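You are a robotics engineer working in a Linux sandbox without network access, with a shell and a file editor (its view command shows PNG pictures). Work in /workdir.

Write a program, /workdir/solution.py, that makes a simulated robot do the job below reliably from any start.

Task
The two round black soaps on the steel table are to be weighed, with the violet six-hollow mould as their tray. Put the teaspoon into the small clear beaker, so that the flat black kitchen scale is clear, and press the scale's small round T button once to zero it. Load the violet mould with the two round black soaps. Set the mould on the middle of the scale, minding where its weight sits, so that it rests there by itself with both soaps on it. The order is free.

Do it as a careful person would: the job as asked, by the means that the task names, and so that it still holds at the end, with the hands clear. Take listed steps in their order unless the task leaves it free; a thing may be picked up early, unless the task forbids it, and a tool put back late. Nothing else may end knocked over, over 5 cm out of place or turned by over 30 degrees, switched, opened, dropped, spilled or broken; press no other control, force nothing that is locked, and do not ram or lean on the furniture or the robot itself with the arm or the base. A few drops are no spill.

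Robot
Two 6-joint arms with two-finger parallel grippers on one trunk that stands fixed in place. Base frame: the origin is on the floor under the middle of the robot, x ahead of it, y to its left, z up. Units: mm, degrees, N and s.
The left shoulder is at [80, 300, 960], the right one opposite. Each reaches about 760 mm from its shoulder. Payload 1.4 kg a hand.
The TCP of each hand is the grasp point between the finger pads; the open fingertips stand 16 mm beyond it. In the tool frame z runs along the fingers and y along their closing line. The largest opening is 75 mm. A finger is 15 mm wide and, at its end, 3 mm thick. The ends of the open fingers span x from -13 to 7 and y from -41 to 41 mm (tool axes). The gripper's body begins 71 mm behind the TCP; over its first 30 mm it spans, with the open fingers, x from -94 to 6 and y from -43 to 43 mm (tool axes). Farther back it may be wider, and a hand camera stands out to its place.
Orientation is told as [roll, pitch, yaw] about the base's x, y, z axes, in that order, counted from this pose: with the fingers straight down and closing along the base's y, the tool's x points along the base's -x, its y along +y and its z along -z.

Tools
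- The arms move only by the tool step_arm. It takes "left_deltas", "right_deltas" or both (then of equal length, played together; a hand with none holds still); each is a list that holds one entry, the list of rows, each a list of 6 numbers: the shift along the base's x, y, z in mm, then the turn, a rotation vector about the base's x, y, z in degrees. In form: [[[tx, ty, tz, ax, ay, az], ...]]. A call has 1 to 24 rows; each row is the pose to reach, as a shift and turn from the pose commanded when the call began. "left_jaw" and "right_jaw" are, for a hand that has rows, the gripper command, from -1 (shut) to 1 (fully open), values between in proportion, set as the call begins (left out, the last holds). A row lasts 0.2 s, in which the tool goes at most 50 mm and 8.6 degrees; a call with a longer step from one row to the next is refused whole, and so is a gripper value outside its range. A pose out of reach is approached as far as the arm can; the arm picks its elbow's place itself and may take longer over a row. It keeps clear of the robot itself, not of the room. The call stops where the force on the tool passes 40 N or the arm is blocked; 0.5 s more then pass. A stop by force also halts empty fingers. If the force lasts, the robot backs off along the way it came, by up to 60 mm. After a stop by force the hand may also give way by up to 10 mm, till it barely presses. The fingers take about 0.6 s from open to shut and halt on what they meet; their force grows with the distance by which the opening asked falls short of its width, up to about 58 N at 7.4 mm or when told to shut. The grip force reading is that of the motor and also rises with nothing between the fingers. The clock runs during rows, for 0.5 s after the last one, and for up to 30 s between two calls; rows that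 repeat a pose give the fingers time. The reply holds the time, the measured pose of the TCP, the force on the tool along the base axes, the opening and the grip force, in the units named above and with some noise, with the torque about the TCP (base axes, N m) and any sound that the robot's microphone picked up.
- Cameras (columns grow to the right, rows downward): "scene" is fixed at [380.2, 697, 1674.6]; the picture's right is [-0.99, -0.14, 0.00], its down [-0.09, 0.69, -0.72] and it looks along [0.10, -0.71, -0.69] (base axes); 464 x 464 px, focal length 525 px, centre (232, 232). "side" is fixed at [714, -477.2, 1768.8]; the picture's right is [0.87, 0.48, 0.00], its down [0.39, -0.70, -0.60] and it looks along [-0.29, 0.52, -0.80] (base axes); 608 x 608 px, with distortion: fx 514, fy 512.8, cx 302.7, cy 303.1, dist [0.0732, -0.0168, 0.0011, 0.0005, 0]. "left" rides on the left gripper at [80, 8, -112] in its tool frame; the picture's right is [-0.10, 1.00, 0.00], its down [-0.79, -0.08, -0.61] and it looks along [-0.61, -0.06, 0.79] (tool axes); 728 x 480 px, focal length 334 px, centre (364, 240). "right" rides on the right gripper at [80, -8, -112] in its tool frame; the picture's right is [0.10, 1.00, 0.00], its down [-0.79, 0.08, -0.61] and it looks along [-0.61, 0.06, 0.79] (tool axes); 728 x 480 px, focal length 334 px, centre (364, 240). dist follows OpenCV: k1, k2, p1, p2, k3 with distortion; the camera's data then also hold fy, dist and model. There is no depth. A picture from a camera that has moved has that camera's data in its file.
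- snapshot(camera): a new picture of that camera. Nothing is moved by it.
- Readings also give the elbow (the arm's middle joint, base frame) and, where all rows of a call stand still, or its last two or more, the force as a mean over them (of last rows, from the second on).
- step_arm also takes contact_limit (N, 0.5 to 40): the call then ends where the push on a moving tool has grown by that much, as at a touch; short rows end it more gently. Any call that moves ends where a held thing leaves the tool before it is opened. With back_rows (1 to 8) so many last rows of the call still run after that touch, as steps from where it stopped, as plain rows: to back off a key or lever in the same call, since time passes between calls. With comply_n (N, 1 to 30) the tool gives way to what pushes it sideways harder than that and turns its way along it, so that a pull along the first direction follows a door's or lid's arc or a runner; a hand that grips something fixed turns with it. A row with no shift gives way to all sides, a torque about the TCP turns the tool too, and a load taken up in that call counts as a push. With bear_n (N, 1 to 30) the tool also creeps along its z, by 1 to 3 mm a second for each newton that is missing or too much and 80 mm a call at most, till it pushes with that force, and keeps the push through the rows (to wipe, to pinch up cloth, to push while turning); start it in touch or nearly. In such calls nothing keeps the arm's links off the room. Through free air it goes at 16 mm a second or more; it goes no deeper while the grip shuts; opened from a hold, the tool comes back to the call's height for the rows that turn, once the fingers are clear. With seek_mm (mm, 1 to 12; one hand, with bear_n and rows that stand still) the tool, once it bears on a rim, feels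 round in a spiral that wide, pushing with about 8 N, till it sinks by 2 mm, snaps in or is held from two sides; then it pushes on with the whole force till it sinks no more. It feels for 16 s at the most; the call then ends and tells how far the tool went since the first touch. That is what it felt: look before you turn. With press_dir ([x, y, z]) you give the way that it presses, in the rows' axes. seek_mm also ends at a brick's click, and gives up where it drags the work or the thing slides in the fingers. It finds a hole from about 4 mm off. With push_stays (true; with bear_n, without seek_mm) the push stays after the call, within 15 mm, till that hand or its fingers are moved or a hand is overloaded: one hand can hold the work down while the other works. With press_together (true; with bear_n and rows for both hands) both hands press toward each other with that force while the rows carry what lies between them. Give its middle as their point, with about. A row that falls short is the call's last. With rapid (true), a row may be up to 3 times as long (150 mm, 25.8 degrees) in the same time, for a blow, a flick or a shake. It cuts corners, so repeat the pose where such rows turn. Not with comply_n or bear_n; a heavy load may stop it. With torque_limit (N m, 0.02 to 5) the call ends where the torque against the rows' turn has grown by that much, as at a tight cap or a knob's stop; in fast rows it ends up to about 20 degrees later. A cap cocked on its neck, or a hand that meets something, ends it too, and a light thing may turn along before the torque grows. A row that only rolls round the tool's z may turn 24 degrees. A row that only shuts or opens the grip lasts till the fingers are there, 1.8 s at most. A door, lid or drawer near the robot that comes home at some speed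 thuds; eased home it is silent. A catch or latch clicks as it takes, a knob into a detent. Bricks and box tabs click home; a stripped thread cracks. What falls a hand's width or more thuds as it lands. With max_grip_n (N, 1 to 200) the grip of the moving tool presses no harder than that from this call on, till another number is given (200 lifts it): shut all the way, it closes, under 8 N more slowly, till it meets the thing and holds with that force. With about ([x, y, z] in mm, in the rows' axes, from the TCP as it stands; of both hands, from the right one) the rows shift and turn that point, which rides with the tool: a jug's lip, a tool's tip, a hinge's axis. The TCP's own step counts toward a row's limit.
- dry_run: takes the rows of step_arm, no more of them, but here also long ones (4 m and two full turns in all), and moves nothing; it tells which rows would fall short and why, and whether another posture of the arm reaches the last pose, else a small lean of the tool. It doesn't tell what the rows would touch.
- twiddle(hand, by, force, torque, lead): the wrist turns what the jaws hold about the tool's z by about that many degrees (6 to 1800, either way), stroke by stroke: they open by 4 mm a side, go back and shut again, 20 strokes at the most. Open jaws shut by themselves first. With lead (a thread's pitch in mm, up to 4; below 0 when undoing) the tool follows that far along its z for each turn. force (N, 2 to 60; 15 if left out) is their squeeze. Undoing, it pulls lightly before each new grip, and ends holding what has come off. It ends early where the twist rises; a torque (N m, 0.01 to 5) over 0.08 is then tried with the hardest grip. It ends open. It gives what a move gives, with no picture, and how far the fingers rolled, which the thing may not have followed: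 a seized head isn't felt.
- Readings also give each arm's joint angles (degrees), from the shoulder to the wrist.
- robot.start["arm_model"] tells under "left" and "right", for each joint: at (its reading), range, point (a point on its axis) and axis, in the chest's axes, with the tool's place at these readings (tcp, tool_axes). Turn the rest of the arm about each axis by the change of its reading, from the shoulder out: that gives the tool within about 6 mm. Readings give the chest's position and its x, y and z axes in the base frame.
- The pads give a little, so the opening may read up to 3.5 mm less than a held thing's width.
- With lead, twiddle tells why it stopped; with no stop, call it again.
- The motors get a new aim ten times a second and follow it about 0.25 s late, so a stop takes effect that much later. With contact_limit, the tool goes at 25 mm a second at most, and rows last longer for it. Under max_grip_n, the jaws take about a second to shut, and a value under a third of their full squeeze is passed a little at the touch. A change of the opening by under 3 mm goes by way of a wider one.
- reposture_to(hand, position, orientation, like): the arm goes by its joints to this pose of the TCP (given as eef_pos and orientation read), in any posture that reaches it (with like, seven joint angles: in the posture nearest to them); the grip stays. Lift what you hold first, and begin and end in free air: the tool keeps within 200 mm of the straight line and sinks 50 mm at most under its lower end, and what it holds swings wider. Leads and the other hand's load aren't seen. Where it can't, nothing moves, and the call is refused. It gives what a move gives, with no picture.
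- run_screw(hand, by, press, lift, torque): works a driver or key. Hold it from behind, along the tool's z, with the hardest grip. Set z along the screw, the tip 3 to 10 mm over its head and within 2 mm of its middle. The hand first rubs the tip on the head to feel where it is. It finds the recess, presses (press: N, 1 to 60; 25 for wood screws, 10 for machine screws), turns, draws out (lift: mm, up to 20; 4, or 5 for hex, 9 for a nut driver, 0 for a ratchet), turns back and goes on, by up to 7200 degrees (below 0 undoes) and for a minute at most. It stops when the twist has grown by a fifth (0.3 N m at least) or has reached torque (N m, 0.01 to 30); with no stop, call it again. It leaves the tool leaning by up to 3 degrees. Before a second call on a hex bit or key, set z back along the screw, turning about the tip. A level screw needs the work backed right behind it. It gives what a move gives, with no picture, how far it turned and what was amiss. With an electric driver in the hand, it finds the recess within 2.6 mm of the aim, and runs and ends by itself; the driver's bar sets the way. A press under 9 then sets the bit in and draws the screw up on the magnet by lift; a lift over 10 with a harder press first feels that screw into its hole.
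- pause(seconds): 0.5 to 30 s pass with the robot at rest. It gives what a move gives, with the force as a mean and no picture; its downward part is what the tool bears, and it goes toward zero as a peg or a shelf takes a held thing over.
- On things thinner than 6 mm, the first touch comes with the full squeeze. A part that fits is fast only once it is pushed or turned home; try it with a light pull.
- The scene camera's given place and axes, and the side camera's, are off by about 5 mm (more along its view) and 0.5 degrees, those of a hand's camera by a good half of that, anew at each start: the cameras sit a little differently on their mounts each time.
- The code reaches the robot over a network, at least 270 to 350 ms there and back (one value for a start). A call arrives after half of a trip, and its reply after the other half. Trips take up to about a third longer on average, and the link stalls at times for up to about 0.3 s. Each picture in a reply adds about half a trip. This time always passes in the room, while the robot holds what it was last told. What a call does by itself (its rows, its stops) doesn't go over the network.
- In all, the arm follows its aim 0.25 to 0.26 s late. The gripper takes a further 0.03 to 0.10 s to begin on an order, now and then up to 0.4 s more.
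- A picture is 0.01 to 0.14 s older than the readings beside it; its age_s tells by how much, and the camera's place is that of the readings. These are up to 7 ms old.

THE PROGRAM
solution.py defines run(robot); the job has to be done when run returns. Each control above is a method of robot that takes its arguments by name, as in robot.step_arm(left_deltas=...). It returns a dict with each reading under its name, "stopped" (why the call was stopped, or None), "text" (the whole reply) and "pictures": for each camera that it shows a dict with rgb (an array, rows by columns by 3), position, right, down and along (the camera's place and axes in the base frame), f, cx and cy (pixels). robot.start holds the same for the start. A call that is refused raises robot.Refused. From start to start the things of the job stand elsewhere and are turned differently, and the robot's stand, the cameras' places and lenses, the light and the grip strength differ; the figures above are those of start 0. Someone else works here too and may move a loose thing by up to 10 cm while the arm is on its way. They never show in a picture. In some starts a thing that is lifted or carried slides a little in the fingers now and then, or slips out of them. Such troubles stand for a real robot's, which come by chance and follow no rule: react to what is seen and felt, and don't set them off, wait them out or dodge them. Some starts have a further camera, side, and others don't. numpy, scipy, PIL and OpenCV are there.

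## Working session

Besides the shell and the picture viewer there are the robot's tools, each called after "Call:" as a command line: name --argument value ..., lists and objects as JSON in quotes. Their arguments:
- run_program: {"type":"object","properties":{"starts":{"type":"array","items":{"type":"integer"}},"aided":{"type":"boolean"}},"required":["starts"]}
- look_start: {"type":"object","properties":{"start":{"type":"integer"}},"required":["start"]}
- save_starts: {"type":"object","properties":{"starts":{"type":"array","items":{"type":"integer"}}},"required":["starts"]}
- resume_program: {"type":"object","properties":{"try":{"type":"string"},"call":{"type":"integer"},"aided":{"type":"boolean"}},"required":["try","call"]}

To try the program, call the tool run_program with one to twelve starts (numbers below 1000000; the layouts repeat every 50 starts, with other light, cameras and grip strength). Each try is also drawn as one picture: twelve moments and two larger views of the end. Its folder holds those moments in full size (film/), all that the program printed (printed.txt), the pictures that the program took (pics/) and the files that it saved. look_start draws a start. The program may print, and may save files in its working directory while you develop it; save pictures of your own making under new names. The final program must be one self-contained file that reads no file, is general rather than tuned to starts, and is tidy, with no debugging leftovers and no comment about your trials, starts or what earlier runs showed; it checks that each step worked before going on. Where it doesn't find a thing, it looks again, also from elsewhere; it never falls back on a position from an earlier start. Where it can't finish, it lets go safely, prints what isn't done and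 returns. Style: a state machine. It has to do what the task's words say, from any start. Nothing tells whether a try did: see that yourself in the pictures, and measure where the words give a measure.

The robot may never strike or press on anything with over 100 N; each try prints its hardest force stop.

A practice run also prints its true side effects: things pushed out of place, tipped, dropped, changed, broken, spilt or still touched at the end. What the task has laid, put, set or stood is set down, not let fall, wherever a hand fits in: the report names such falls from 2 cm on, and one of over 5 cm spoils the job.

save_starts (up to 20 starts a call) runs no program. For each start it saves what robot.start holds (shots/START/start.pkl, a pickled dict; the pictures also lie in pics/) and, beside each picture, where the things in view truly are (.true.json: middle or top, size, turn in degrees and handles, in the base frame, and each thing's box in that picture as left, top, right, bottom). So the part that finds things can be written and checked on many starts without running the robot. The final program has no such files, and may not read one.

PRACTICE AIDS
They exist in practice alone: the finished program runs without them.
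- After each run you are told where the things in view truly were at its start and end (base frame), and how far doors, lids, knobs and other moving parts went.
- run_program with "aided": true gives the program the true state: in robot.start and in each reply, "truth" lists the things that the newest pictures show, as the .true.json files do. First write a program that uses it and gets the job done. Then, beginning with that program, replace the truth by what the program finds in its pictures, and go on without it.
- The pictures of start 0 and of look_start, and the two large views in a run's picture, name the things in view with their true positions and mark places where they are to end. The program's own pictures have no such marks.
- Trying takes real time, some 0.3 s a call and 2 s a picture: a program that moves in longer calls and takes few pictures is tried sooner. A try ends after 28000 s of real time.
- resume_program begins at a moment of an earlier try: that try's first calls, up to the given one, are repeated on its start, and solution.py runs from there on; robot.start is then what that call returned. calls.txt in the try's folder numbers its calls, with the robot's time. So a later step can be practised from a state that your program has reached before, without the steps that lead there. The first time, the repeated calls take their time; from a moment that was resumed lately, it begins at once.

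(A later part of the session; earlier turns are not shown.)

Call:
run_program --starts '[1,4,8,11,14,18,21,23,26,29,35,44]' --aided true

```text
start 1: the program ran to its end; ended at 34 s after 23 calls; force stops 0; side effects: none; picture: runs/012_start1/film.png
truly, at the start (base frame, mm): teaspoon middle [622.0, 109.0, 925.0], turned -156.0 degrees; lab beaker middle [455.0, 442.0, 947.0], turned 13.0 degrees; kitchen scale tare button middle [484.0, 95.0, 919.0], slid to -0.0 (shut 0.0, open 2.0); round charcoal soap middle [480.0, -280.0, 912.0], turned -90.0 degrees; left violet soap mould middle [520.0, -80.0, 915.0], turned 0.0 degrees; round charcoal soap middle [600.0, -280.0, 912.0], turned -90.0 degrees; kitchen scale pan top [588.0, 150.0, 918.0], turned -90.0 degrees; kitchen scale middle [570.0, 150.0, 909.0], turned -90.0 degrees
truly, at the end (base frame, mm): teaspoon middle [622.0, 109.0, 925.0], turned -156.0 degrees; lab beaker middle [455.0, 442.0, 947.0], turned 13.0 degrees; kitchen scale tare button middle [484.0, 95.0, 919.0], slid to -0.0 (shut 0.0, open 2.0); round charcoal soap middle [480.0, -280.0, 912.0], turned -90.0 degrees; left violet soap mould middle [520.0, -80.0, 915.0], turned 0.0 degrees; round charcoal soap middle [600.0, -280.0, 912.0], turned -90.0 degrees; kitchen scale pan top [588.0, 150.0, 918.0], turned -90.0 degrees; saucepan of soap batter middle [885.0, -264.0, 963.0], turned -90.0 degrees; cordless stick blender middle [875.0, -335.0, 1085.0], turned -90.0 degrees; kitchen scale middle [570.0, 150.0, 909.0], turned -90.0 degrees; blender's run key middle [875.0, -335.0, 1265.0], slid to -0.0 (shut 0.0, open 2.0)
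truly, parts that move: kitchen scale tare button slides from 0 (shut) to 2 (open) mm: -0 at the start, -0 to -0 on the way, -0 at the end; blender's run key slides from 0 (shut) to 2 (open) mm: -0 at the start, -0 to -0 on the way, -0 at the end
fingers 0.9607843137254902 [ 0.6  1.   0.2 -0.1  0.2  0. ]
fingers 0.9411764705882353 [ 3.7  5.5 -1.6 -0.1  0.1 -0.1]
2.0 left [ 301.8  303.7 1020.8] [-2.4  1.4  0.3] F [-1.6 -0.6 -4.2] w 75.0 0.1 m14  
4.0 right [ 307.3 -303.6 1019.8] [-0.2 -1.4  0.1] F [ 0.3  0.5 -1.7] w 75.1 0.1 m15  
7.5 left [ 467.3  123.2 1070.4] [-0.3 -2.1  3.4] F [-4.7  1.5 -2.1] w 75.0 0.1 gap 118 rows 7 
look left 1.0 3.8 moved [-2.6 -3.5  9.1 -1.5 -2.5 -0.7] err [-4.  -2.8  5.5 -1.1 -1.6 -0.7]
10.0 left [ 531.8  192.5 1012.8] [ 0.9  1.4 -6.8] F [-3.5 -0.4 -0.4] w 75.0 0.0 gap 85 rows 4 
look left 0.76 3.0 moved [-1.2  2.1 -0.5 -0.  -0.1  0. ] err [-2.9 -0.3  5.5 -0.8 -2.  -0.6]
13.0 left [ 456.4  383.9 1086.3] [ 2.7 -0.8 -5.4] F [6.2 1.5 3.7] w 75.0 0.1 gap 77 rows 7 
look left 1.0 1.9 moved [ 0.8  0.3  1.  -0.2 -0.1  0. ] err [-2.5  0.5  6.3 -0.1 -2.2 -0.6]
15.8 left [ 393.4  455.6 1064.2] [-0.9  2.6 -4.2] F [1.4 1.  1.4] w 75.0 0.0 gap 66 rows 6 
look left 1.0 0.5 moved [-0.3 -0.2 -0.2 -0.1  0.   0. ] err [-2.1  2.1  5.4  0.3 -2.3 -0.5]
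20.3 left [616.7 107.2 995.2] [-5.3 -1.8 10.2] F [-14.5   4.6  -5.2] w 21.9 0.0 gap 49 rows 14 
look left 0.96 1.9 moved [-1.2 -0.3  0.  -0.1 -0.  -0.1] err [-5.4 -1.8  6.3 -0.7 -1.4 -0.9]
24.1 left [ 300.6  331.7 1051.4] [0.6 1.7 1.4] F [1.7 0.4 0.7] w 74.9 0.1 gap 72 rows 11 
26.2 right [ 433.6 -167.  1074.9] [-1.7  2.4 -2.2] F [-7.9 -3.6 -7. ] w 75.1 0.0 gap 118 rows 5 
look right 0.97 2.7 moved [ 0.5 -0.7  1.1 -2.7 -0.1  2.1] err [-1.2 -1.3 -2.1 -3.   0.7  2. ]
28.7 right [ 502.4 -294.8 1030.4] [-0.8 -3.3  2.6] F [-6.3  0.  -3.3] w 75.1 0.0 gap 87 rows 4 
look right 0.95 6.6 moved [-0.7  0.7  2.7  0.3  0.  -0. ] err [-2.5  1.   0.1 -2.2  1.4  2.2]
30.7 right [ 470.9 -279.7  973.4] [ 0.9  0.3 -1.6] F [ 7.7 -0.1  3.3] w 75.1 0.1 gap 35 rows 2 
look right 0.97 2.1 moved [ 0.3 -0.9 -0.1  0.1 -0.   0. ] err [-2.8 -0.8 -0.5 -2.2  1.5  2.2]
33.1 right [ 588.7 -279.7  975.9] [-1.3  0.3  0.9] F [-8.6 -0.1 -3.1] w 75.1 0.1 gap 35 rows 4 
look right 0.97 9.1 moved [-1.4  2.3 -1.1  0.   0.1  0. ] err [-3.9  1.9 -2.  -2.4  1.8  2.1]

start 4: the program ran to its end; ended at 35 s after 23 calls; force stops 0; side effects: none; picture: runs/012_start4/film.png
truly, at the start (base frame, mm): teaspoon middle [612.0, 74.0, 925.0], turned 12.0 degrees; lab beaker middle [515.0, 307.0, 947.0], turned -51.0 degrees; kitchen scale tare button middle [484.0, 45.0, 919.0], slid to -0.0 (shut 0.0, open 2.0); round charcoal soap middle [480.0, -330.0, 912.0], turned -90.0 degrees; left violet soap mould middle [520.0, -130.0, 915.0], turned 0.0 degrees; round charcoal soap middle [600.0, -330.0, 912.0], turned -90.0 degrees; kitchen scale pan top [588.0, 100.0, 918.0], turned -90.0 degrees; kitchen scale middle [570.0, 100.0, 909.0], turned -90.0 degrees
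truly, at the end (base frame, mm): teaspoon middle [612.0, 74.0, 925.0], turned 12.0 degrees; lab beaker middle [515.0, 307.0, 947.0], turned -51.0 degrees; kitchen scale tare button middle [484.0, 45.0, 919.0], slid to -0.0 (shut 0.0, open 2.0); round charcoal soap middle [480.0, -330.0, 912.0], turned -90.0 degrees; left violet soap mould middle [520.0, -130.0, 915.0], turned 0.0 degrees; round charcoal soap middle [600.0, -330.0, 912.0], turned -90.0 degrees; kitchen scale pan top [588.0, 100.0, 918.0], turned -90.0 degrees; saucepan of soap batter middle [885.0, -314.0, 963.0], turned -90.0 degrees; cordless stick blender middle [875.0, -385.0, 1085.0], turned -90.0 degrees; kitchen scale middle [570.0, 100.0, 909.0], turned -90.0 degrees; blender's run key middle [875.0, -385.0, 1265.0], slid to -0.0 (shut 0.0, open 2.0)
truly, parts that move: kitchen scale tare button slides from 0 (shut) to 2 (open) mm: -0 at the start, -0 to -0 on the way, -0 at the end; blender's run key slides from 0 (shut) to 2 (open) mm: -0 at the start, -0 to -0 on the way, -0 at the end
fingers 1.0 [-0.3  0.5 -0.4 -0.   0.1  0. ]
fingers 0.9803921568627451 [-4.3  2.3  2.1 -0.1  0.2  0. ]
2.0 left [ 306.1  299.9 1021.7] [-0.5  0.   0.7] F [-1.8  0.5 -2.7] w 75.1 0.1 m14  
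4.0 right [ 306.4 -300.5 1021.2] [-1.8 -1.   1. ] F [-0.5 -1.2 -2.2] w 75.1 0.0 m14  
8.6 left [ 461.6   84.8 1060.4] [ 1.8 -3.1  1.7] F [ 4.9 -2.3  3.9] w 75.1 0.1 gap 108 rows 12 
look left 0.95 1.1 moved [-0.6  3.4 -0.3  0.6  0.9 -1. ] err [-2.4  4.5 -4.5  1.1  1.8 -1. ]
11.4 left [ 533.9  144.3 1019.8] [-0.7  0.   0.2] F [ 2.5 -0.4  2.5] w 75.1 0.0 gap 78 rows 4 
look left 0.0 1.9 moved [0. 0. 0. 0. 0. 0.] err [-2.7  3.3 -4.4  0.5  1.7 -0.9]
14.9 left [ 456.5  348.  1089.9] [ 0.9  2.1 -1.8] F [4.6 1.1 4.5] w 75.1 0.1 gap 85 rows 9 
look left 0.91 5.4 moved [-1.1 -1.8  1.7 -0.4 -0.  -0.1] err [-4.5 -1.1 -1.9 -0.7  1.8 -1.1]
17.2 left [ 459.9  338.1 1070. ] [-1.2  1.1  1.6] F [-4.5 -0.2 -4.1] w 75.1 0.1 gap 66 rows 3 
look left 0.84 3.4 moved [ 1.1  0.5 -0.   0.   0.   0.1] err [-2.9 -0.3 -1.1 -0.7  1.6 -0.8]
21.1 left [611.9  68.6 985.8] [-0.1 -5.4  0.8] F [ 0.3 -0.8  2.1] w 22.3 0.1 gap 51 rows 11 
look left 0.69 1.0 moved [-0.1  0.6 -0.1 -0.  -0.1 -0.1] err [-2.4  6.2 -7.5  1.2  2.2 -1.1]
25.4 left [ 297.6  326.4 1040.9] [-2.4 -3.6 -9.1] F [ 3.2 -0.2  0.9] w 75.0 0.1 gap 66 rows 13 
27.5 right [ 434.5 -210.7 1076.7] [ 1.7  0.1 -0.4] F [-3.9 -2.1 -4.1] w 75.1 0.1 gap 118 rows 5 
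look right 0.83 6.1 moved [-0.5 -3.8 -4.  -0.3  3.2 -1.4] err [-2.2 -4.3 -7.1 -0.5  4.1 -1.4]
30.1 right [ 503.7 -336.2 1029. ] [1.4 1.4 1.2] F [-5.2  1.  -3. ] w 75.1 0.2 gap 87 rows 4 
look right 0.79 14.0 moved [0.9 3.8 2.7 0.2 0.2 0.2] err [-3.4  1.9 -5.9  0.9  4.4 -1.3]
32.3 right [ 471.3 -331.4  973.2] [ 1.3 -1.4 -1.8] F [ 4.9 -1.1  1.4] w 75.1 0.1 gap 35 rows 3 
look right 0.78 3.2 moved [ 1.4 -0.8  0.5  0.1 -0.1 -0.1] err [-3.1  0.6 -5.7  0.9  4.2 -1.4]
34.8 right [ 588.1 -329.2  973.5] [-1.9  0.8 -1.5] F [-11.8  -1.   -5. ] w 75.1 0.1 gap 35 rows 4 
look right 0.92 2.8 moved [-0.9  0.6 -1.6  0.   0.1 -0. ] err [-3.9  0.5 -9.6  0.9  4.5 -1.3]

start 8: the program ran to its end; ended at 34 s after 23 calls; force stops 0; side effects: none; picture: runs/012_start8/film.png
truly, at the start (base frame, mm): teaspoon middle [598.0, 2.0, 925.0], turned -9.0 degrees; lab beaker middle [575.0, 334.0, 947.0], turned -14.0 degrees; kitchen scale tare button middle [484.0, -5.0, 919.0], slid to -0.0 (shut 0.0, open 2.0); round charcoal soap middle [480.0, -380.0, 912.0], turned -90.0 degrees; left violet soap mould middle [520.0, -180.0, 915.0], turned 0.0 degrees; round charcoal soap middle [600.0, -380.0, 912.0], turned -90.0 degrees; kitchen scale pan top [588.0, 50.0, 918.0], turned -90.0 degrees; kitchen scale middle [570.0, 50.0, 909.0], turned -90.0 degrees
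truly, at the end (base frame, mm): teaspoon middle [574.0, 81.0, 925.0], turned 18.0 degrees; lab beaker middle [575.0, 334.0, 947.0], turned -14.0 degrees; kitchen scale tare button middle [484.0, -5.0, 919.0], slid to -0.0 (shut 0.0, open 2.0); round charcoal soap middle [480.0, -380.0, 912.0], turned -90.0 degrees; left violet soap mould middle [520.0, -180.0, 915.0], turned 0.0 degrees; round charcoal soap middle [600.0, -380.0, 912.0], turned -90.0 degrees; kitchen scale pan top [588.0, 50.0, 918.0], turned -90.0 degrees; saucepan of soap batter middle [885.0, -364.0, 963.0], turned -90.0 degrees; cordless stick blender middle [875.0, -435.0, 1085.0], turned -90.0 degrees; kitchen scale middle [570.0, 50.0, 909.0], turned -90.0 degrees
truly, parts that move: kitchen scale tare button slides from 0 (shut) to 2 (open) mm: -0 at the start, -0 to -0 on the way, -0 at the end
fingers 1.0 [-2.4  0.8 -1.5 -0.1  0.1  0. ]
fingers 1.0 [ 0.6 -1.5 -1.6  0.   0.1 -0. ]
2.0 left [ 306.4  298.9 1020.8] [-0.3  0.4  0.7] F [-1.  -0.4 -2.5] w 75.1 0.0 m14  
4.0 right [ 304.6 -300.7 1021.7] [-2.2  0.9  2.2] F [ 0.3  0.3 -1.7] w 74.9 0.1 m15  
7.8 left [ 462.4   44.5 1060.8] [-1.3 -0.1  2.1] F [-2.5  1.8 -0.7] w 75.1 0.1 gap 114 rows 9 
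look left 0.96 4.5 moved [ 0.7  6.4 -0.3 -1.9  2.5  1. ] err [-1.   7.5 -4.7 -1.3  3.4  1. ]
10.3 left [ 534.8  105.  1013. ] [ 1.1  1.  -1.2] F [-5.6  2.2 -3.5] w 75.1 0.0 gap 80 rows 4 
look left 0.0 15.0 moved [0. 0. 0. 0. 0. 0.] err [-2.3  7.6 -4.5 -1.8  3.4  1. ]
13.3 left [ 462.8  311.4 1094.8] [4.1 4.4 3. ] F [4.1 0.3 3.3] w 75.1 0.1 gap 78 rows 7 
look left 0.97 5.4 moved [-0.1 -1.4  2.9 -0.3 -0.1 -0.1] err [-3.5  1.4 -1.1 -3.3  2.1  0.9]
15.5 left [ 511.5  363.6 1064.1] [ 0.9 -2.2  1.5] F [-6.9 -2.5 -2.9] w 75.1 0.1 gap 66 rows 3 
look left 0.74 0.7 moved [ 0.5 -0.6  0.6  0.   0.   0. ] err [-3.2  1.5 -0.1 -3.5  1.8  1.2]
19.7 left [598.5   2.4 974. ] [  0.5   0.4 -11. ] F [ 3.8 -1.7  1.8] w 21.9 0.0 gap 44 rows 13 
look left 0.84 2.4 moved [-0.9  0.5 -1.4 -0.   0.   0. ] err [-0.  11.3 -9.8 -1.1  3.7  0.1]
23.9 left [ 298.6  328.6 1046.2] [-1.4 -1.4 -3.8] F [ 2.8 -1.3  2.3] w 75.2 0.0 gap 52 rows 13 
25.7 right [ 430.8 -251.3 1078. ] [-0.3  0.3  1. ] F [-3.1 -1.3 -4.2] w 74.9 0.2 gap 121 rows 4 
look right 0.92 0.7 moved [ 0.1 -0.5  0.9  0.1  0.7 -0.2] err [-1.8 -0.8 -2.2 -0.   1.6 -0.2]
28.4 right [ 500.2 -383.9 1027.1] [-1.5 -0.2 -0.8] F [-6.7  1.1 -4.3] w 74.9 0.1 gap 87 rows 5 
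look right 0.89 7.2 moved [0.  2.3 2.  0.2 0.1 0.1] err [-1.8  2.6 -0.7  0.6  1.6 -0.1]
30.6 right [ 473.1 -379.5  974.5] [ 3.1  0.5 -0.5] F [ 6.  -1.6  1.4] w 74.9 0.0 gap 34 rows 3 
look right 0.89 2.1 moved [-0.   0.8 -0.   0.1 -0.1  0. ] err [-2.2  3.3 -1.3  0.7  1.5 -0.1]
33.0 right [ 591.5 -382.5  977.9] [ 1.5 -2.5  2.9] F [-8.6  1.3 -3.3] w 74.9 0.1 gap 35 rows 4 
look right 0.87 2.3 moved [ 0.3 -1.2 -0.2 -0.1  0.   0. ] err [-1.7  1.  -2.8  0.6  1.8 -0.1]

start 11: the program ran to its end; ended at 34 s after 23 calls; force stops 0; side effects: none; picture: runs/012_start11/film.png
truly, at the start (base frame, mm): teaspoon middle [600.0, 121.0, 925.0], turned -3.0 degrees; lab beaker middle [555.0, 291.0, 947.0], turned -10.0 degrees; kitchen scale tare button middle [484.0, 95.0, 919.0], slid to -0.0 (shut 0.0, open 2.0); round charcoal soap middle [480.0, -280.0, 912.0], turned -90.0 degrees; left violet soap mould middle [520.0, -80.0, 915.0], turned 0.0 degrees; round charcoal soap middle [600.0, -280.0, 912.0], turned -90.0 degrees; kitchen scale pan top [588.0, 150.0, 918.0], turned -90.0 degrees; kitchen scale middle [570.0, 150.0, 909.0], turned -90.0 degrees
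truly, at the end (base frame, mm): teaspoon middle [600.0, 121.0, 925.0], turned -3.0 degrees; lab beaker middle [555.0, 291.0, 947.0], turned -10.0 degrees; kitchen scale tare button middle [484.0, 95.0, 919.0], slid to -0.0 (shut 0.0, open 2.0); round charcoal soap middle [480.0, -280.0, 912.0], turned -90.0 degrees; left violet soap mould middle [520.0, -80.0, 915.0], turned 0.0 degrees; round charcoal soap middle [600.0, -280.0, 912.0], turned -90.0 degrees; kitchen scale pan top [588.0, 150.0, 918.0], turned -90.0 degrees; saucepan of soap batter middle [885.0, -264.0, 963.0], turned -90.0 degrees; cordless stick blender middle [875.0, -335.0, 1085.0], turned -90.0 degrees; kitchen scale middle [570.0, 150.0, 909.0], turned -90.0 degrees
truly, parts that move: kitchen scale tare button slides from 0 (shut) to 2 (open) mm: -0 at the start, -0 to -0 on the way, -0 at the end
fingers 1.0 [-2.  -5.   2.7  0.1  0.   0.1]
fingers 0.9705882352941176 [-2.7 -1.8  1.7  0.1 -0.  -0. ]
2.0 left [ 306.5  297.2 1020.9] [ 0.2 -0.6  1.5] F [ 0.3  0.4 -2.3] w 75.0 0.1 m15  
4.0 right [ 306.3 -298.4 1019.3] [0.7 0.6 0.1] F [-1.   0.  -2.6] w 75.0 0.0 m15  
8.0 left [ 466.6  124.7 1069.9] [-1.  -0.7  2.9] F [-2.3  1.3 -0.6] w 75.0 0.1 gap 108 rows 9 
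look left 0.99 1.1 moved [ 0.8  2.4  2.   2.  -0.8 -0.4] err [-0.7  3.1 -1.6  2.4  0.  -0.4]
10.5 left [ 533.6  191.9 1017.1] [ 2.7  0.9 -2.4] F [-3.6 -0.2 -0.8] w 75.0 0.1 gap 37 rows 4 
look left 0.71 2.3 moved [ 0.1 -1.2  0.7 -0.1  0.2 -0.1] err [-1.1  1.3 -2.2  2.2  0.5 -0.4]
13.7 left [ 455.7  385.1 1087.8] [ 2.1  0.4 -3.9] F [4.7 1.4 3.1] w 75.0 0.0 gap 39 rows 8 
look left 0.99 6.8 moved [-1.4 -1.8  0.9 -0.3 -0.1 -0. ] err [-3.8 -1.  -1.   1.4  1.3 -0.4]
16.2 left [ 493.8  327.8 1062.5] [ 0.3 -0.3 -0.1] F [-7.5 -1.5 -5.4] w 75.0 0.1 gap 66 rows 4 
look left 0.77 3.9 moved [ 0.9  0.8 -0.2 -0.1 -0.   0.1] err [-1.6  0.6 -1.4  1.7  1.  -0.3]
19.8 left [598.4 119.2 986.8] [-1.6 -1.8  1.8] F [ 1.2 -0.7  1.8] w 22.2 0.0 gap 50 rows 10 
look left 0.92 1.6 moved [-0.6 -0.9 -0.6  0.  -0.  -0.1] err [-1.9  1.6 -3.8  2.4  0.8 -0.2]
23.8 left [ 300.9  331.9 1049.6] [ 0.9  1.9 -0.4] F [ 2.6 -0.6  2.9] w 75.0 0.0 gap 64 rows 12 
25.8 right [ 432.1 -168.3 1077. ] [-3.2  1.2 -0. ] F [-7.  -3.  -4.9] w 75.0 0.1 gap 117 rows 5 
look right 0.9 2.8 moved [-1.6  1.5  6.   2.  -1.6 -0.5] err [-3.3  0.9  2.8  1.7 -0.8 -0.5]
28.6 right [ 503.6 -289.2 1031.2] [0.4 2.3 3.4] F [-4.2 -0.4 -2.7] w 75.0 0.0 gap 87 rows 5 
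look right 0.88 1.5 moved [-1.3 -0.8 -0.2  0.1  0.   0. ] err [-2.7 -0.3  2.7  1.4 -1.3 -0.6]
31.0 right [ 471.6 -280.7  972.2] [ 1.6 -0.7 -2.8] F [5.4 0.  2.5] w 75.0 0.1 gap 35 rows 3 
look right 0.9 2.4 moved [ 0.7 -0.7 -0.   0.1 -0.1 -0. ] err [-1.3 -0.2  2.3  1.6 -1.4 -0.6]
33.6 right [ 588.3 -281.4  975.6] [-1.7 -1.4  0.6] F [-9.  -0.4 -2.3] w 75.0 0.0 gap 35 rows 4 
look right 0.81 4.7 moved [-0.8  1.7 -0.5  0.   0.1  0. ] err [-2.9  0.3  2.8  1.5 -1.1 -0.4]

start 14: the program ran to its end; ended at 33 s after 23 calls; force stops 0; side effects: none; picture: runs/012_start14/film.png
truly, at the start (base frame, mm): teaspoon middle [524.0, 178.0, 925.0], turned -55.0 degrees; lab beaker middle [652.0, 312.0, 947.0], turned -73.0 degrees; kitchen scale tare button middle [484.0, 95.0, 919.0], slid to -0.0 (shut 0.0, open 2.0); round charcoal soap middle [480.0, -280.0, 912.0], turned -90.0 degrees; left violet soap mould middle [520.0, -80.0, 915.0], turned 0.0 degrees; round charcoal soap middle [600.0, -280.0, 912.0], turned -90.0 degrees; kitchen scale pan top [588.0, 150.0, 918.0], turned -90.0 degrees; kitchen scale middle [570.0, 150.0, 909.0], turned -90.0 degrees
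truly, at the end (base frame, mm): teaspoon middle [524.0, 178.0, 925.0], turned -55.0 degrees; lab beaker middle [652.0, 312.0, 947.0], turned -73.0 degrees; kitchen scale tare button middle [484.0, 95.0, 919.0], slid to -0.0 (shut 0.0, open 2.0); round charcoal soap middle [480.0, -280.0, 912.0], turned -90.0 degrees; left violet soap mould middle [520.0, -80.0, 915.0], turned 0.0 degrees; round charcoal soap middle [600.0, -280.0, 912.0], turned -90.0 degrees; kitchen scale pan top [588.0, 150.0, 918.0], turned -90.0 degrees; saucepan of soap batter middle [885.0, -264.0, 963.0], turned -90.0 degrees; cordless stick blender middle [875.0, -335.0, 1085.0], turned -90.0 degrees; kitchen scale middle [570.0, 150.0, 909.0], turned -90.0 degrees
truly, parts that move: kitchen scale tare button slides from 0 (shut) to 2 (open) mm: -0 at the start, -0 to -0 on the way, -0 at the end
fingers 1.0 [-0.7  0.5  2.8  0.1  0.2 -0.1]
fingers 1.0 [ 0.2 -1.2  4.1 -0.   0.1 -0. ]
2.0 left [ 306.6  303.  1021.2] [-1.1  0.3  1.6] F [-1.  -0.8 -3.1] w 74.9 0.1 m15  
4.1 right [ 305.6 -302.2 1019.1] [-0.7  0.1 -0.2] F [-0.5  1.4 -3.2] w 75.0 0.0 m15  
7.7 left [ 468.4  122.8 1066.9] [ 0.8 -2.5 -0.2] F [ 2.2 -0.9  2.2] w 74.9 0.0 gap 118 rows 7 
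look left 1.0 3.7 moved [0.4 6.1 0.3 0.2 2.  1.1] err [-1.1  6.8 -3.3  0.6  2.8  1.1]
10.4 left [ 535.3  186.2 1012. ] [ -1.8   1.7 -12.1] F [-3.8  1.8 -4.2] w 74.9 0.0 gap 89 rows 4 
look left 0.66 5.6 moved [-1.6 -0.6 -1.   0.2  0.3 -0.1] err [-4.2  5.5 -4.5  0.3  3.2  1.1]
13.8 left [ 454.5  385.8 1097.6] [0.9 1.2 5.9] F [5.8 2.3 6. ] w 74.9 0.0 gap 102 rows 8 
look left 1.0 27.9 moved [ 2.6 -0.7  5.8 -0.5 -0.5 -0.1] err [-1.   1.3  0.7 -1.7  2.6  1. ]
16.3 left [ 574.2  357.  1050.9] [1.3 1.5 2.5] F [0.8 0.6 0.8] w 74.9 0.1 gap 66 rows 4 
look left 0.95 3.0 moved [-0.4  0.4 -1.2  0.1  0.1  0.1] err [-2.2  3.1 -4.7 -1.4  3.3  1. ]
19.4 left [523.5 176.  982. ] [-0.5 -2.  -3. ] F [ 3.3 -0.4  2.4] w 22.2 0.0 gap 50 rows 7 
look left 0.99 4.4 moved [-0.6 -0.8  0.4 -0.2  0.  -0.2] err [-3.3  5.4 -2.9  0.2  3.   1.2]
22.8 left [ 298.6  332.7 1050.1] [-1.4  2.7  0.1] F [ 3.7 -0.9  2.8] w 75.1 0.1 gap 70 rows 8 
24.9 right [ 435.3 -169.2 1077.7] [0.  0.3 0.6] F [-5.3 -1.  -3.4] w 75.0 0.1 gap 117 rows 5 
look right 0.99 1.0 moved [ 1.4  1.1  5.1  0.2 -1.6  1.9] err [-0.3  0.5  1.9 -0.1 -0.8  1.9]
27.5 right [ 503.3 -292.2 1030.4] [ 0.  -0.7  2.6] F [-4.1  0.5 -2. ] w 75.0 0.1 gap 87 rows 4 
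look right 0.99 2.6 moved [-1.3 -0.   0.8  0.2  0.   0.1] err [-0.1  0.3  2.6 -0.  -0.9  2. ]
29.8 right [ 470.7 -279.7  974.3] [ 0.7  0.3 -0.7] F [ 5.1 -0.5  2. ] w 75.0 0.1 gap 35 rows 3 
look right 0.95 2.8 moved [-0.6 -0.9 -0.4  0.1 -0.1 -0. ] err [-0.7 -0.5  1.8  0.1 -0.7  2. ]
32.2 right [ 587.9 -279.   974.9] [-2.1  1.  -0.1] F [-13.    0.2  -4.1] w 75.0 0.0 gap 35 rows 4 
look right 1.0 6.2 moved [-1.   2.  -0.8  0.   0.1  0. ] err [-1.7  1.   1.8 -0.3 -0.4  2. ]

start 18: the program ran to its end; ended at 33 s after 23 calls; force stops 0; side effects: none; picture: runs/012_start18/film.png
truly, at the start (base frame, mm): teaspoon middle [509.0, 38.0, 925.0], turned 84.0 degrees; lab beaker middle [602.0, 222.0, 947.0], turned -34.0 degrees; kitchen scale tare button middle [484.0, -5.0, 919.0], slid to -0.0 (shut 0.0, open 2.0); round charcoal soap middle [480.0, -380.0, 912.0], turned -90.0 degrees; left violet soap mould middle [520.0, -180.0, 915.0], turned 0.0 degrees; round charcoal soap middle [600.0, -380.0, 912.0], turned -90.0 degrees; kitchen scale pan top [588.0, 50.0, 918.0], turned -90.0 degrees; kitchen scale middle [570.0, 50.0, 909.0], turned -90.0 degrees
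truly, at the end (base frame, mm): teaspoon middle [509.0, 38.0, 925.0], turned 84.0 degrees; lab beaker middle [602.0, 222.0, 947.0], turned -34.0 degrees; kitchen scale tare button middle [484.0, -5.0, 919.0], slid to -0.0 (shut 0.0, open 2.0); round charcoal soap middle [480.0, -380.0, 912.0], turned -90.0 degrees; left violet soap mould middle [520.0, -180.0, 915.0], turned 0.0 degrees; round charcoal soap middle [600.0, -380.0, 912.0], turned -90.0 degrees; kitchen scale pan top [588.0, 50.0, 918.0], turned -90.0 degrees; saucepan of soap batter middle [885.0, -364.0, 963.0], turned -90.0 degrees; cordless stick blender middle [875.0, -435.0, 1085.0], turned -90.0 degrees; kitchen scale middle [570.0, 50.0, 909.0], turned -90.0 degrees
truly, parts that move: kitchen scale tare button slides from 0 (shut) to 2 (open) mm: -0 at the start, -0 to -0 on the way, -0 at the end
fingers 0.9705882352941176 [-4.7  1.7  3.1  0.1  0.  -0.1]
fingers 1.0 [-1.3 -0.4 -0.9  0.1  0.  -0.1]
2.0 left [ 304.8  298.8 1020.4] [-0.7  1.   0.5] F [-3.4  1.1 -5.2] w 75.2 0.0 m14  
4.0 right [ 305.1 -301.5 1019.9] [-0.9  0.6  0.3] F [-0.3  0.1 -1.9] w 75.1 0.0 m15  
7.9 left [ 465.5   41.8 1059.6] [ 1.8 -2.8  0.9] F [ 1.8 -0.8  1.4] w 75.2 0.0 gap 113 rows 9 
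look left 0.94 3.0 moved [-0.7 -4.1  7.  -0.7 -2.3  1.1] err [-2.3 -3.   2.6 -0.1 -1.4  1.1]
10.4 left [ 533.8  105.7 1012. ] [ 0.1  1.7 -2.3] F [-2.3 -0.3  0.4] w 75.2 0.2 gap 60 rows 4 
look left 0.0 6.7 moved [0. 0. 0. 0. 0. 0.] err [-1.3 -2.2  1.8  0.6 -1.1  1. ]
13.8 left [ 459.5  306.  1090.4] [ 0.8 -0.9 -1.4] F [4.5 0.1 3. ] w 75.2 0.2 gap 70 rows 9 
look left 0.84 4.4 moved [-3.1 -1.   1.5 -0.2 -0.2 -0.2] err [-4.1 -1.5  3.6  0.7 -1.4  0.9]
16.0 left [ 540.4  273.9 1057.9] [2.4 1.6 2. ] F [-1.2 -0.3 -1.2] w 75.2 0.0 gap 65 rows 3 
look left 0.0 3.9 moved [0. 0. 0. 0. 0. 0.] err [-3.4 -0.8  3.7  0.7 -1.2  0.9]
19.4 left [508.   36.5 980.1] [-1.  -1.5 -4.9] F [-3.8  2.2 -1. ] w 21.8 0.0 gap 50 rows 9 
look left 0.77 2.2 moved [-0.7  0.3 -1.4  0.1  0.  -0.1] err [-1.6 -2.6  1.4  0.1 -1.5  0.8]
23.2 left [ 300.6  329.5 1051.1] [ 0.6 -0.5  1.1] F [3.  0.4 2.8] w 74.8 0.1 gap 60 rows 11 
25.1 right [ 432.6 -251.6 1077.2] [ 1.5 -0.   0.2] F [-4.9 -1.  -4.7] w 75.1 0.1 gap 119 rows 4 
look right 0.94 0.8 moved [ 0.6 -0.6  2.3  0.5 -0.3  1.7] err [-1.2 -0.9 -0.7  0.4  0.6  1.7]
27.9 right [ 502.3 -383.8 1029.3] [ 0.6 -0.1  1.5] F [-6.4  1.4 -4.2] w 75.1 0.0 gap 87 rows 5 
look right 0.9 4.7 moved [-0.3  1.2  1.3  0.2  0.   0.1] err [-0.7  0.6  0.2  0.9  0.3  1.7]
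30.0 right [ 471.8 -379.9  973.4] [ 1.8  0.1 -1.6] F [ 8.3 -1.   2.8] w 75.1 0.0 gap 34 rows 3 
look right 0.91 0.6 moved [ 0.1 -0.4 -0.2  0.1 -0.  -0. ] err [-1.1  0.3 -0.5  1.   0.5  1.7]
32.4 right [ 589.8 -378.6  979.7] [-0.2  1.4  4.7] F [-8.5  0.9 -4.3] w 75.1 0.1 gap 35 rows 4 
look right 0.98 1.7 moved [ 0.1 -1.  -0.6 -0.   0.1 -0. ] err [-1.2 -1.6 -1.6  0.5  0.9  1.8]

start 21: the program ran to its end; ended at 35 s after 23 calls; force stops 0; side effects: none; picture: runs/012_start21/film.png
truly, at the start (base frame, mm): teaspoon middle [592.0, 71.0, 925.0], turned 4.0 degrees; lab beaker middle [556.0, 196.0, 947.0], turned -71.0 degrees; kitchen scale tare button middle [484.0, -5.0, 919.0], slid to -0.0 (shut 0.0, open 2.0); round charcoal soap middle [480.0, -380.0, 912.0], turned -90.0 degrees; left violet soap mould middle [520.0, -180.0, 915.0], turned 0.0 degrees; round charcoal soap middle [600.0, -380.0, 912.0], turned -90.0 degrees; kitchen scale pan top [588.0, 50.0, 918.0], turned -90.0 degrees; kitchen scale middle [570.0, 50.0, 909.0], turned -90.0 degrees
truly, at the end (base frame, mm): teaspoon middle [592.0, 71.0, 925.0], turned 4.0 degrees; lab beaker middle [556.0, 196.0, 947.0], turned -71.0 degrees; kitchen scale tare button middle [484.0, -5.0, 919.0], slid to -0.0 (shut 0.0, open 2.0); round charcoal soap middle [480.0, -380.0, 912.0], turned -90.0 degrees; left violet soap mould middle [520.0, -180.0, 915.0], turned 0.0 degrees; round charcoal soap middle [600.0, -380.0, 912.0], turned -90.0 degrees; kitchen scale pan top [588.0, 50.0, 918.0], turned -90.0 degrees; saucepan of soap batter middle [885.0, -364.0, 963.0], turned -90.0 degrees; cordless stick blender middle [875.0, -435.0, 1085.0], turned -90.0 degrees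; kitchen scale middle [570.0, 50.0, 909.0], turned -90.0 degrees
truly, parts that move: kitchen scale tare button slides from 0 (shut) to 2 (open) mm: -0 at the start, -0 to -0 on the way, -0 at the end
fingers 0.9705882352941176 [-0.6  0.7 -5.   0.  -0.1 -0. ]
fingers 1.0 [-0.7  1.  -0.9  0.1  0.  -0.1]
2.0 left [ 301.3  299.3 1026.7] [-2.1  0.8  1.1] F [-1.2 -0.7 -2. ] w 75.1 0.1 m13  
4.1 right [ 303.6 -300.  1018.7] [-1.7  0.2 -0.5] F [-1.5 -1.5 -2.1] w 75.2 0.1 m15  
8.8 left [ 459.1   43.5 1068.1] [-4.6 -1.1  9.4] F [-9.9  5.8 -7.6] w 75.1 0.1 gap 111 rows 11 
look left 1.0 13.1 moved [-5.9 -7.3 10.3 -3.8 -2.6  1. ] err [-7.6 -6.2  5.9 -3.3 -1.7  1. ]
11.1 left [ 524.7   95.  1010. ] [ 3.8  2.2 -4.2] F [ 3.8 -1.6  3.1] w 75.1 0.1 gap 37 rows 3 
look left 0.8 5.4 moved [-0.6  2.5 -0.5 -0.2 -0.1  0. ] err [-5.5 -3.2  5.5 -2.8 -2.2  1.1]
14.6 left [ 459.7  308.  1072.2] [  1.    1.  -19.5] F [-3.5  0.  -6.1] w 75.1 0.0 gap 42 rows 9 
look left 1.0 6.9 moved [ 1.4  0.5  1.9 -0.3 -0.1  0.1] err [-2.1 -0.3  6.2 -1.9 -3.4  1.4]
17.1 left [ 501.3  243.2 1067.9] [-1.2 -0.7  5.4] F [-2.   2.  -0.3] w 75.1 0.2 gap 66 rows 4 
look left 0.84 3.7 moved [-0.2  1.2 -0.4  0.  -0.1  0.2] err [-3.1  0.8  5.7 -2.1 -2.9  1.5]
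20.4 left [589.2  68.4 983.2] [-2.8 -2.6 -1.8] F [ 4.2 -2.2  2. ] w 22.2 0.0 gap 36 rows 8 
look left 1.0 13.5 moved [-2.5  1.  -2.6  0.   0.1 -0.2] err [-8.  -2.4  3.3 -3.1 -2.   0.7]
24.5 left [ 298.   328.3 1045.5] [-2.  -1.7 -4.5] F [ 0.6 -0.5 -2.2] w 74.9 0.0 gap 38 rows 12 
26.4 right [ 433.6 -251.2 1078.1] [2.5 0.3 1.1] F [2.8 0.9 2.6] w 75.2 0.0 gap 118 rows 4 
look right 0.98 3.9 moved [ 3.1  0.7  7.6 -2.2 -2.9  3.3] err [ 1.3  0.5  4.5 -2.4 -2.   3.3]
29.2 right [ 501.3 -383.2 1028.1] [-0.4  0.5  0.2] F [-7.3  2.  -4. ] w 75.2 0.1 gap 87 rows 5 
look right 0.96 6.6 moved [-2.5 -1.4 -0.3  0.4 -0.1  0.2] err [ 0.5 -1.6  3.8 -2.2 -1.7  3.8]
31.4 right [ 472.1 -379.4  976.1] [2.1 0.6 1.1] F [ 6.  -2.1  2.2] w 75.2 0.1 gap 34 rows 3 
look right 0.96 3.6 moved [-1.7 -0.1 -0.7  0.1 -0.1  0. ] err [-1.1 -1.6  3.1 -2.1 -1.4  3.8]
34.0 right [ 589.6 -379.   976.6] [-0.4  1.   1.6] F [-6.5  0.6 -2.1] w 75.2 0.0 gap 35 rows 4 
look right 0.98 1.4 moved [-0.4  0.5 -1.2  0.   0.1 -0. ] err [-1.1 -1.4  3.5 -2.7 -1.1  3.4]

start 23: the program ran to its end; ended at 34 s after 23 calls; force stops 0; side effects: none; picture: runs/012_start23/film.png
truly, at the start (base frame, mm): teaspoon middle [673.0, 145.0, 925.0], turned -138.0 degrees; lab beaker middle [688.0, 333.0, 947.0], turned 43.0 degrees; kitchen scale tare button middle [534.0, 95.0, 919.0], slid to -0.0 (shut 0.0, open 2.0); round charcoal soap middle [530.0, -280.0, 912.0], turned -90.0 degrees; left violet soap mould middle [570.0, -80.0, 915.0], turned 0.0 degrees; round charcoal soap middle [650.0, -280.0, 912.0], turned -90.0 degrees; kitchen scale pan top [638.0, 150.0, 918.0], turned -90.0 degrees; kitchen scale middle [620.0, 150.0, 909.0], turned -90.0 degrees
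truly, at the end (base frame, mm): teaspoon middle [673.0, 145.0, 925.0], turned -138.0 degrees; lab beaker middle [692.0, 396.0, 947.0], turned 44.0 degrees; kitchen scale tare button middle [534.0, 95.0, 919.0], slid to -0.0 (shut 0.0, open 2.0); round charcoal soap middle [530.0, -280.0, 912.0], turned -90.0 degrees; left violet soap mould middle [570.0, -80.0, 915.0], turned 0.0 degrees; round charcoal soap middle [650.0, -280.0, 912.0], turned -90.0 degrees; kitchen scale pan top [638.0, 150.0, 918.0], turned -90.0 degrees; saucepan of soap batter middle [935.0, -264.0, 963.0], turned -90.0 degrees; cordless stick blender middle [925.0, -335.0, 1085.0], turned -90.0 degrees; kitchen scale middle [620.0, 150.0, 909.0], turned -90.0 degrees
truly, parts that move: kitchen scale tare button slides from 0 (shut) to 2 (open) mm: -0 at the start, -0 to -0 on the way, -0 at the end
fingers 0.9705882352941176 [ 2.4  0.1  1.1 -0.   0.1  0. ]
fingers 1.0 [ 0.8 -0.2 -0.9 -0.1  0.1  0. ]
2.0 left [ 395.8  299.9 1019.6] [-1.8  0.1  0. ] F [-1.6 -0.2 -2.2] w 75.0 0.0 m13  
4.0 right [ 395.2 -298.4 1020.1] [-0.6 -0.1  0.8] F [ 5.4 -1.1  1.7] w 75.1 0.0 m13  
7.5 left [ 506.9  123.8 1062. ] [ 2.1 -3.2  3.3] F [-7.3  3.7 -5.1] w 75.0 0.0 gap 110 rows 6 
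look left 0.97 2.5 moved [ 1.2  3.7  0.8  1.3  0.4 -2.7] err [-0.6  4.4 -3.7  1.7  1.3 -2.7]
10.3 left [ 576.5  196.6 1017.5] [2.6 0.6 3.2] F [-4.1  0.4 -0.9] w 75.0 0.0 gap 80 rows 4 
look left 0.0 3.0 moved [0. 0. 0. 0. 0. 0.] err [-0.5  3.  -4.1  1.2  0.7 -2.5]
13.4 left [ 504.4  386.9 1090.8] [ 0.6  0.8 -1. ] F [6.4 1.5 4.7] w 75.0 0.0 gap 86 rows 7 
look left 1.0 9.9 moved [-2.3 -2.3  2.  -0.5 -0.1 -0.1] err [-3.7 -0.6 -1.1  0.2  1.5 -2.8]
15.9 left [ 599.7  377.7 1035.2] [-0.5 -0.  -5. ] F [-8.8 -4.1 -3.5] w 75.0 0.1 gap 67 rows 4 
look left 0.75 1.6 moved [ 0.5 -0.8  0.9 -0.   0.1 -0.1] err [-2.3  0.1 -1.4  0.7  0.9 -2.5]
19.9 left [672.3 142.3 981.5] [-0.7 -2.7 -3.5] F [ 3.4 -0.9  2.2] w 22.0 0.0 gap 52 rows 11 
look left 1.0 1.8 moved [-1.2 -1.1 -0.9 -0.1  0.1 -0. ] err [-2.   4.8 -7.7  2.7  2.1 -2.4]
24.0 left [ 299.2  330.6 1048.9] [-0.8  0.6 -1.1] F [ 2.8 -0.7  3.6] w 74.4 0.0 gap 59 rows 12 
26.1 right [ 472.  -169.6 1068.1] [-0.6  1.  -0.6] F [-3.6 -0.8 -1.8] w 75.1 0.2 gap 106 rows 5 
look right 0.84 4.5 moved [ 0.8  4.  10.1 -0.7 -3.5  3.3] err [-1.2  3.4  6.1 -1.1 -2.5  3.3]
28.9 right [ 543.9 -296.8 1024.5] [-0.5 -2.7  0.4] F [1.3 0.6 1.6] w 75.1 0.1 gap 83 rows 5 
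look right 0.91 6.4 moved [-3.  -2.8 -0.9  0.2 -0.1 -0.1] err [-1.1  0.   5.1 -1.2 -2.7  3.4]
31.2 right [ 522.4 -279.7  973.4] [ 2.4  0.3 -1.6] F [12.5  0.4  3.5] w 75.1 0.0 gap 35 rows 3 
look right 0.9 4.6 moved [-0.7 -1.  -1.   0.1 -0.1 -0. ] err [-0.8 -0.2  3.7 -0.7 -2.4  3.5]
33.7 right [ 641.  -278.1  980.7] [1.  1.9 5.7] F [ 2.9 -0.6  1.1] w 75.1 0.0 gap 33 rows 4 
look right 0.94 4.1 moved [-0.7  1.8 -0.5  0.1  0.1 -0. ] err [-3.1  1.   5.9 -2.  -2.   3. ]

start 26: the program ran to its end; ended at 35 s after 23 calls; force stops 0; side effects: none; picture: runs/012_start26/film.png
truly, at the start (base frame, mm): teaspoon middle [673.0, 32.0, 925.0], turned 46.0 degrees; lab beaker middle [676.0, 227.0, 947.0], turned 130.0 degrees; kitchen scale tare button middle [534.0, -5.0, 919.0], slid to -0.0 (shut 0.0, open 2.0); round charcoal soap middle [530.0, -380.0, 912.0], turned -90.0 degrees; left violet soap mould middle [570.0, -180.0, 915.0], turned 0.0 degrees; round charcoal soap middle [650.0, -380.0, 912.0], turned -90.0 degrees; kitchen scale pan top [638.0, 50.0, 918.0], turned -90.0 degrees; kitchen scale middle [620.0, 50.0, 909.0], turned -90.0 degrees; splash goggles middle [816.0, 441.0, 919.0], turned -87.0 degrees
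truly, at the end (base frame, mm): teaspoon middle [673.0, 32.0, 925.0], turned 46.0 degrees; lab beaker middle [676.0, 227.0, 947.0], turned 130.0 degrees; kitchen scale tare button middle [534.0, -5.0, 919.0], slid to -0.0 (shut 0.0, open 2.0); round charcoal soap middle [530.0, -380.0, 912.0], turned -90.0 degrees; left violet soap mould middle [570.0, -180.0, 915.0], turned 0.0 degrees; round charcoal soap middle [650.0, -380.0, 912.0], turned -90.0 degrees; kitchen scale pan top [638.0, 50.0, 918.0], turned -90.0 degrees; saucepan of soap batter middle [935.0, -364.0, 963.0], turned -90.0 degrees; cordless stick blender middle [925.0, -435.0, 1085.0], turned -90.0 degrees; blender's run key middle [925.0, -435.0, 1265.0], slid to -0.0 (shut 0.0, open 2.0); kitchen scale middle [620.0, 50.0, 909.0], turned -90.0 degrees
truly, parts that move: kitchen scale tare button slides from 0 (shut) to 2 (open) mm: -0 at the start, -0 to -0 on the way, -0 at the end; blender's run key slides from 0 (shut) to 2 (open) mm: -0 at the start, -0 to -0 on the way, -0 at the end
fingers 0.9901960784313726 [-0.7 -0.2  3.7 -0.2  0.2  0.1]
fingers 1.0 [ 2.9  0.8  2.4 -0.   0.  -0. ]
2.0 left [ 396.8  300.7 1021.8] [-1.2  1.   0.4] F [-0.4 -1.3 -2.1] w 75.1 0.0 m13  
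4.0 right [ 395.9 -302.4 1021.6] [-1.7 -0.4  1.1] F [ 1.3  0.  -0.3] w 75.2 0.2 m13  
7.8 left [ 501.4   44.4 1050.2] [ 0.1 -2.3  1. ] F [-8.9  5.6 -5.3] w 75.1 0.0 gap 108 rows 8 
look left 0.94 4.0 moved [ 2.6  6.   0.7  0.   1.  -2.1] err [ 0.6  7.1 -4.5  0.6  2.  -2.1]
10.2 left [ 579.7  109.3 1009.4] [2.6 0.1 1.2] F [-5.3  0.2 -2.5] w 75.1 0.0 gap 71 rows 4 
look left 0.0 3.3 moved [0. 0. 0. 0. 0. 0.] err [ 0.2  6.3 -3.9 -0.1  1.4 -1.9]
13.7 left [ 510.5  308.7 1093.4] [2.  2.3 1.7] F [6.4 1.2 5.6] w 75.1 0.1 gap 86 rows 9 
look left 0.98 6.4 moved [-2.6 -1.9  1.6 -0.4  0.1 -0.1] err [-3.7  1.7 -1.3 -1.2  1.7 -2.1]
16.1 left [ 594.4  287.  1037.7] [-2.6  1.1 -2.5] F [ 1.5 -1.2  2.4] w 75.1 0.2 gap 67 rows 4 
look left 0.0 3.7 moved [0. 0. 0. 0. 0. 0.] err [-3.1  3.7 -2.  -0.8  1.2 -2. ]
20.3 left [673.8  29.9 976.8] [ 0.8 -2.1 -8.2] F [10.  -5.3  2.5] w 22.3 0.0 gap 48 rows 12 
look left 1.0 3.7 moved [-2.  -0.4 -1.  -0.   0.  -0.1] err [ 0.3  9.7 -9.6  1.8  2.3 -2.4]
24.9 left [ 298.9  331.2 1048.1] [-1.1  1.2 -1.9] F [ 3.5 -1.2  2.7] w 74.9 0.0 gap 63 rows 15 
26.7 right [ 479.5 -249.3 1075.8] [-1.5  1.2 -1.2] F [-4.9 -1.5 -4. ] w 75.2 0.1 gap 108 rows 4 
look right 0.91 5.0 moved [-1.   0.8  6.   4.  -0.8 -3.4] err [-2.7  0.6  2.6  3.9  0.1 -3.4]
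29.4 right [ 543.9 -386.9 1025.5] [ 1.4 -1.6  1.4] F [ 1.1 -0.6  1.1] w 75.2 0.1 gap 83 rows 5 
look right 0.83 3.4 moved [-0.4 -0.4  0.4  0.3 -0.1  0. ] err [-2.9 -0.8  2.6  4.1 -0.7 -3.5]
31.7 right [ 518.2 -380.1  966.3] [-1.8 -0.1 -8.7] F [ 8.3 -1.9  3.1] w 75.2 0.2 gap 35 rows 3 
look right 0.85 2.9 moved [ 0.3 -1.  -0.7  0.  -0.1 -0. ] err [-1.1 -1.2  1.2  3.8 -1.2 -3.8]
34.4 right [ 641.2 -379.4  966.6] [ 1.2  0.6 -8.4] F [10.2 -0.6  2.1] w 75.2 0.0 gap 31 rows 5 
look right 0.85 0.5 moved [ 0.   0.2 -0.5 -0.   0.1 -0. ] err [-2.6 -3.1  0.8  4.5 -0.6 -2.3]

start 29: the program ran to its end; ended at 36 s after 23 calls; force stops 0; side effects: none; picture: runs/012_start29/film.png
truly, at the start (base frame, mm): teaspoon middle [495.0, 49.0, 925.0], turned 53.0 degrees; lab beaker middle [488.0, 279.0, 947.0], turned 45.0 degrees; kitchen scale tare button middle [434.0, -5.0, 919.0], slid to -0.0 (shut 0.0, open 2.0); round charcoal soap middle [430.0, -380.0, 912.0], turned -90.0 degrees; left violet soap mould middle [470.0, -180.0, 915.0], turned 0.0 degrees; round charcoal soap middle [550.0, -380.0, 912.0], turned -90.0 degrees; kitchen scale pan top [538.0, 50.0, 918.0], turned -90.0 degrees; kitchen scale middle [520.0, 50.0, 909.0], turned -90.0 degrees; splash goggles middle [716.0, 441.0, 919.0], turned -87.0 degrees
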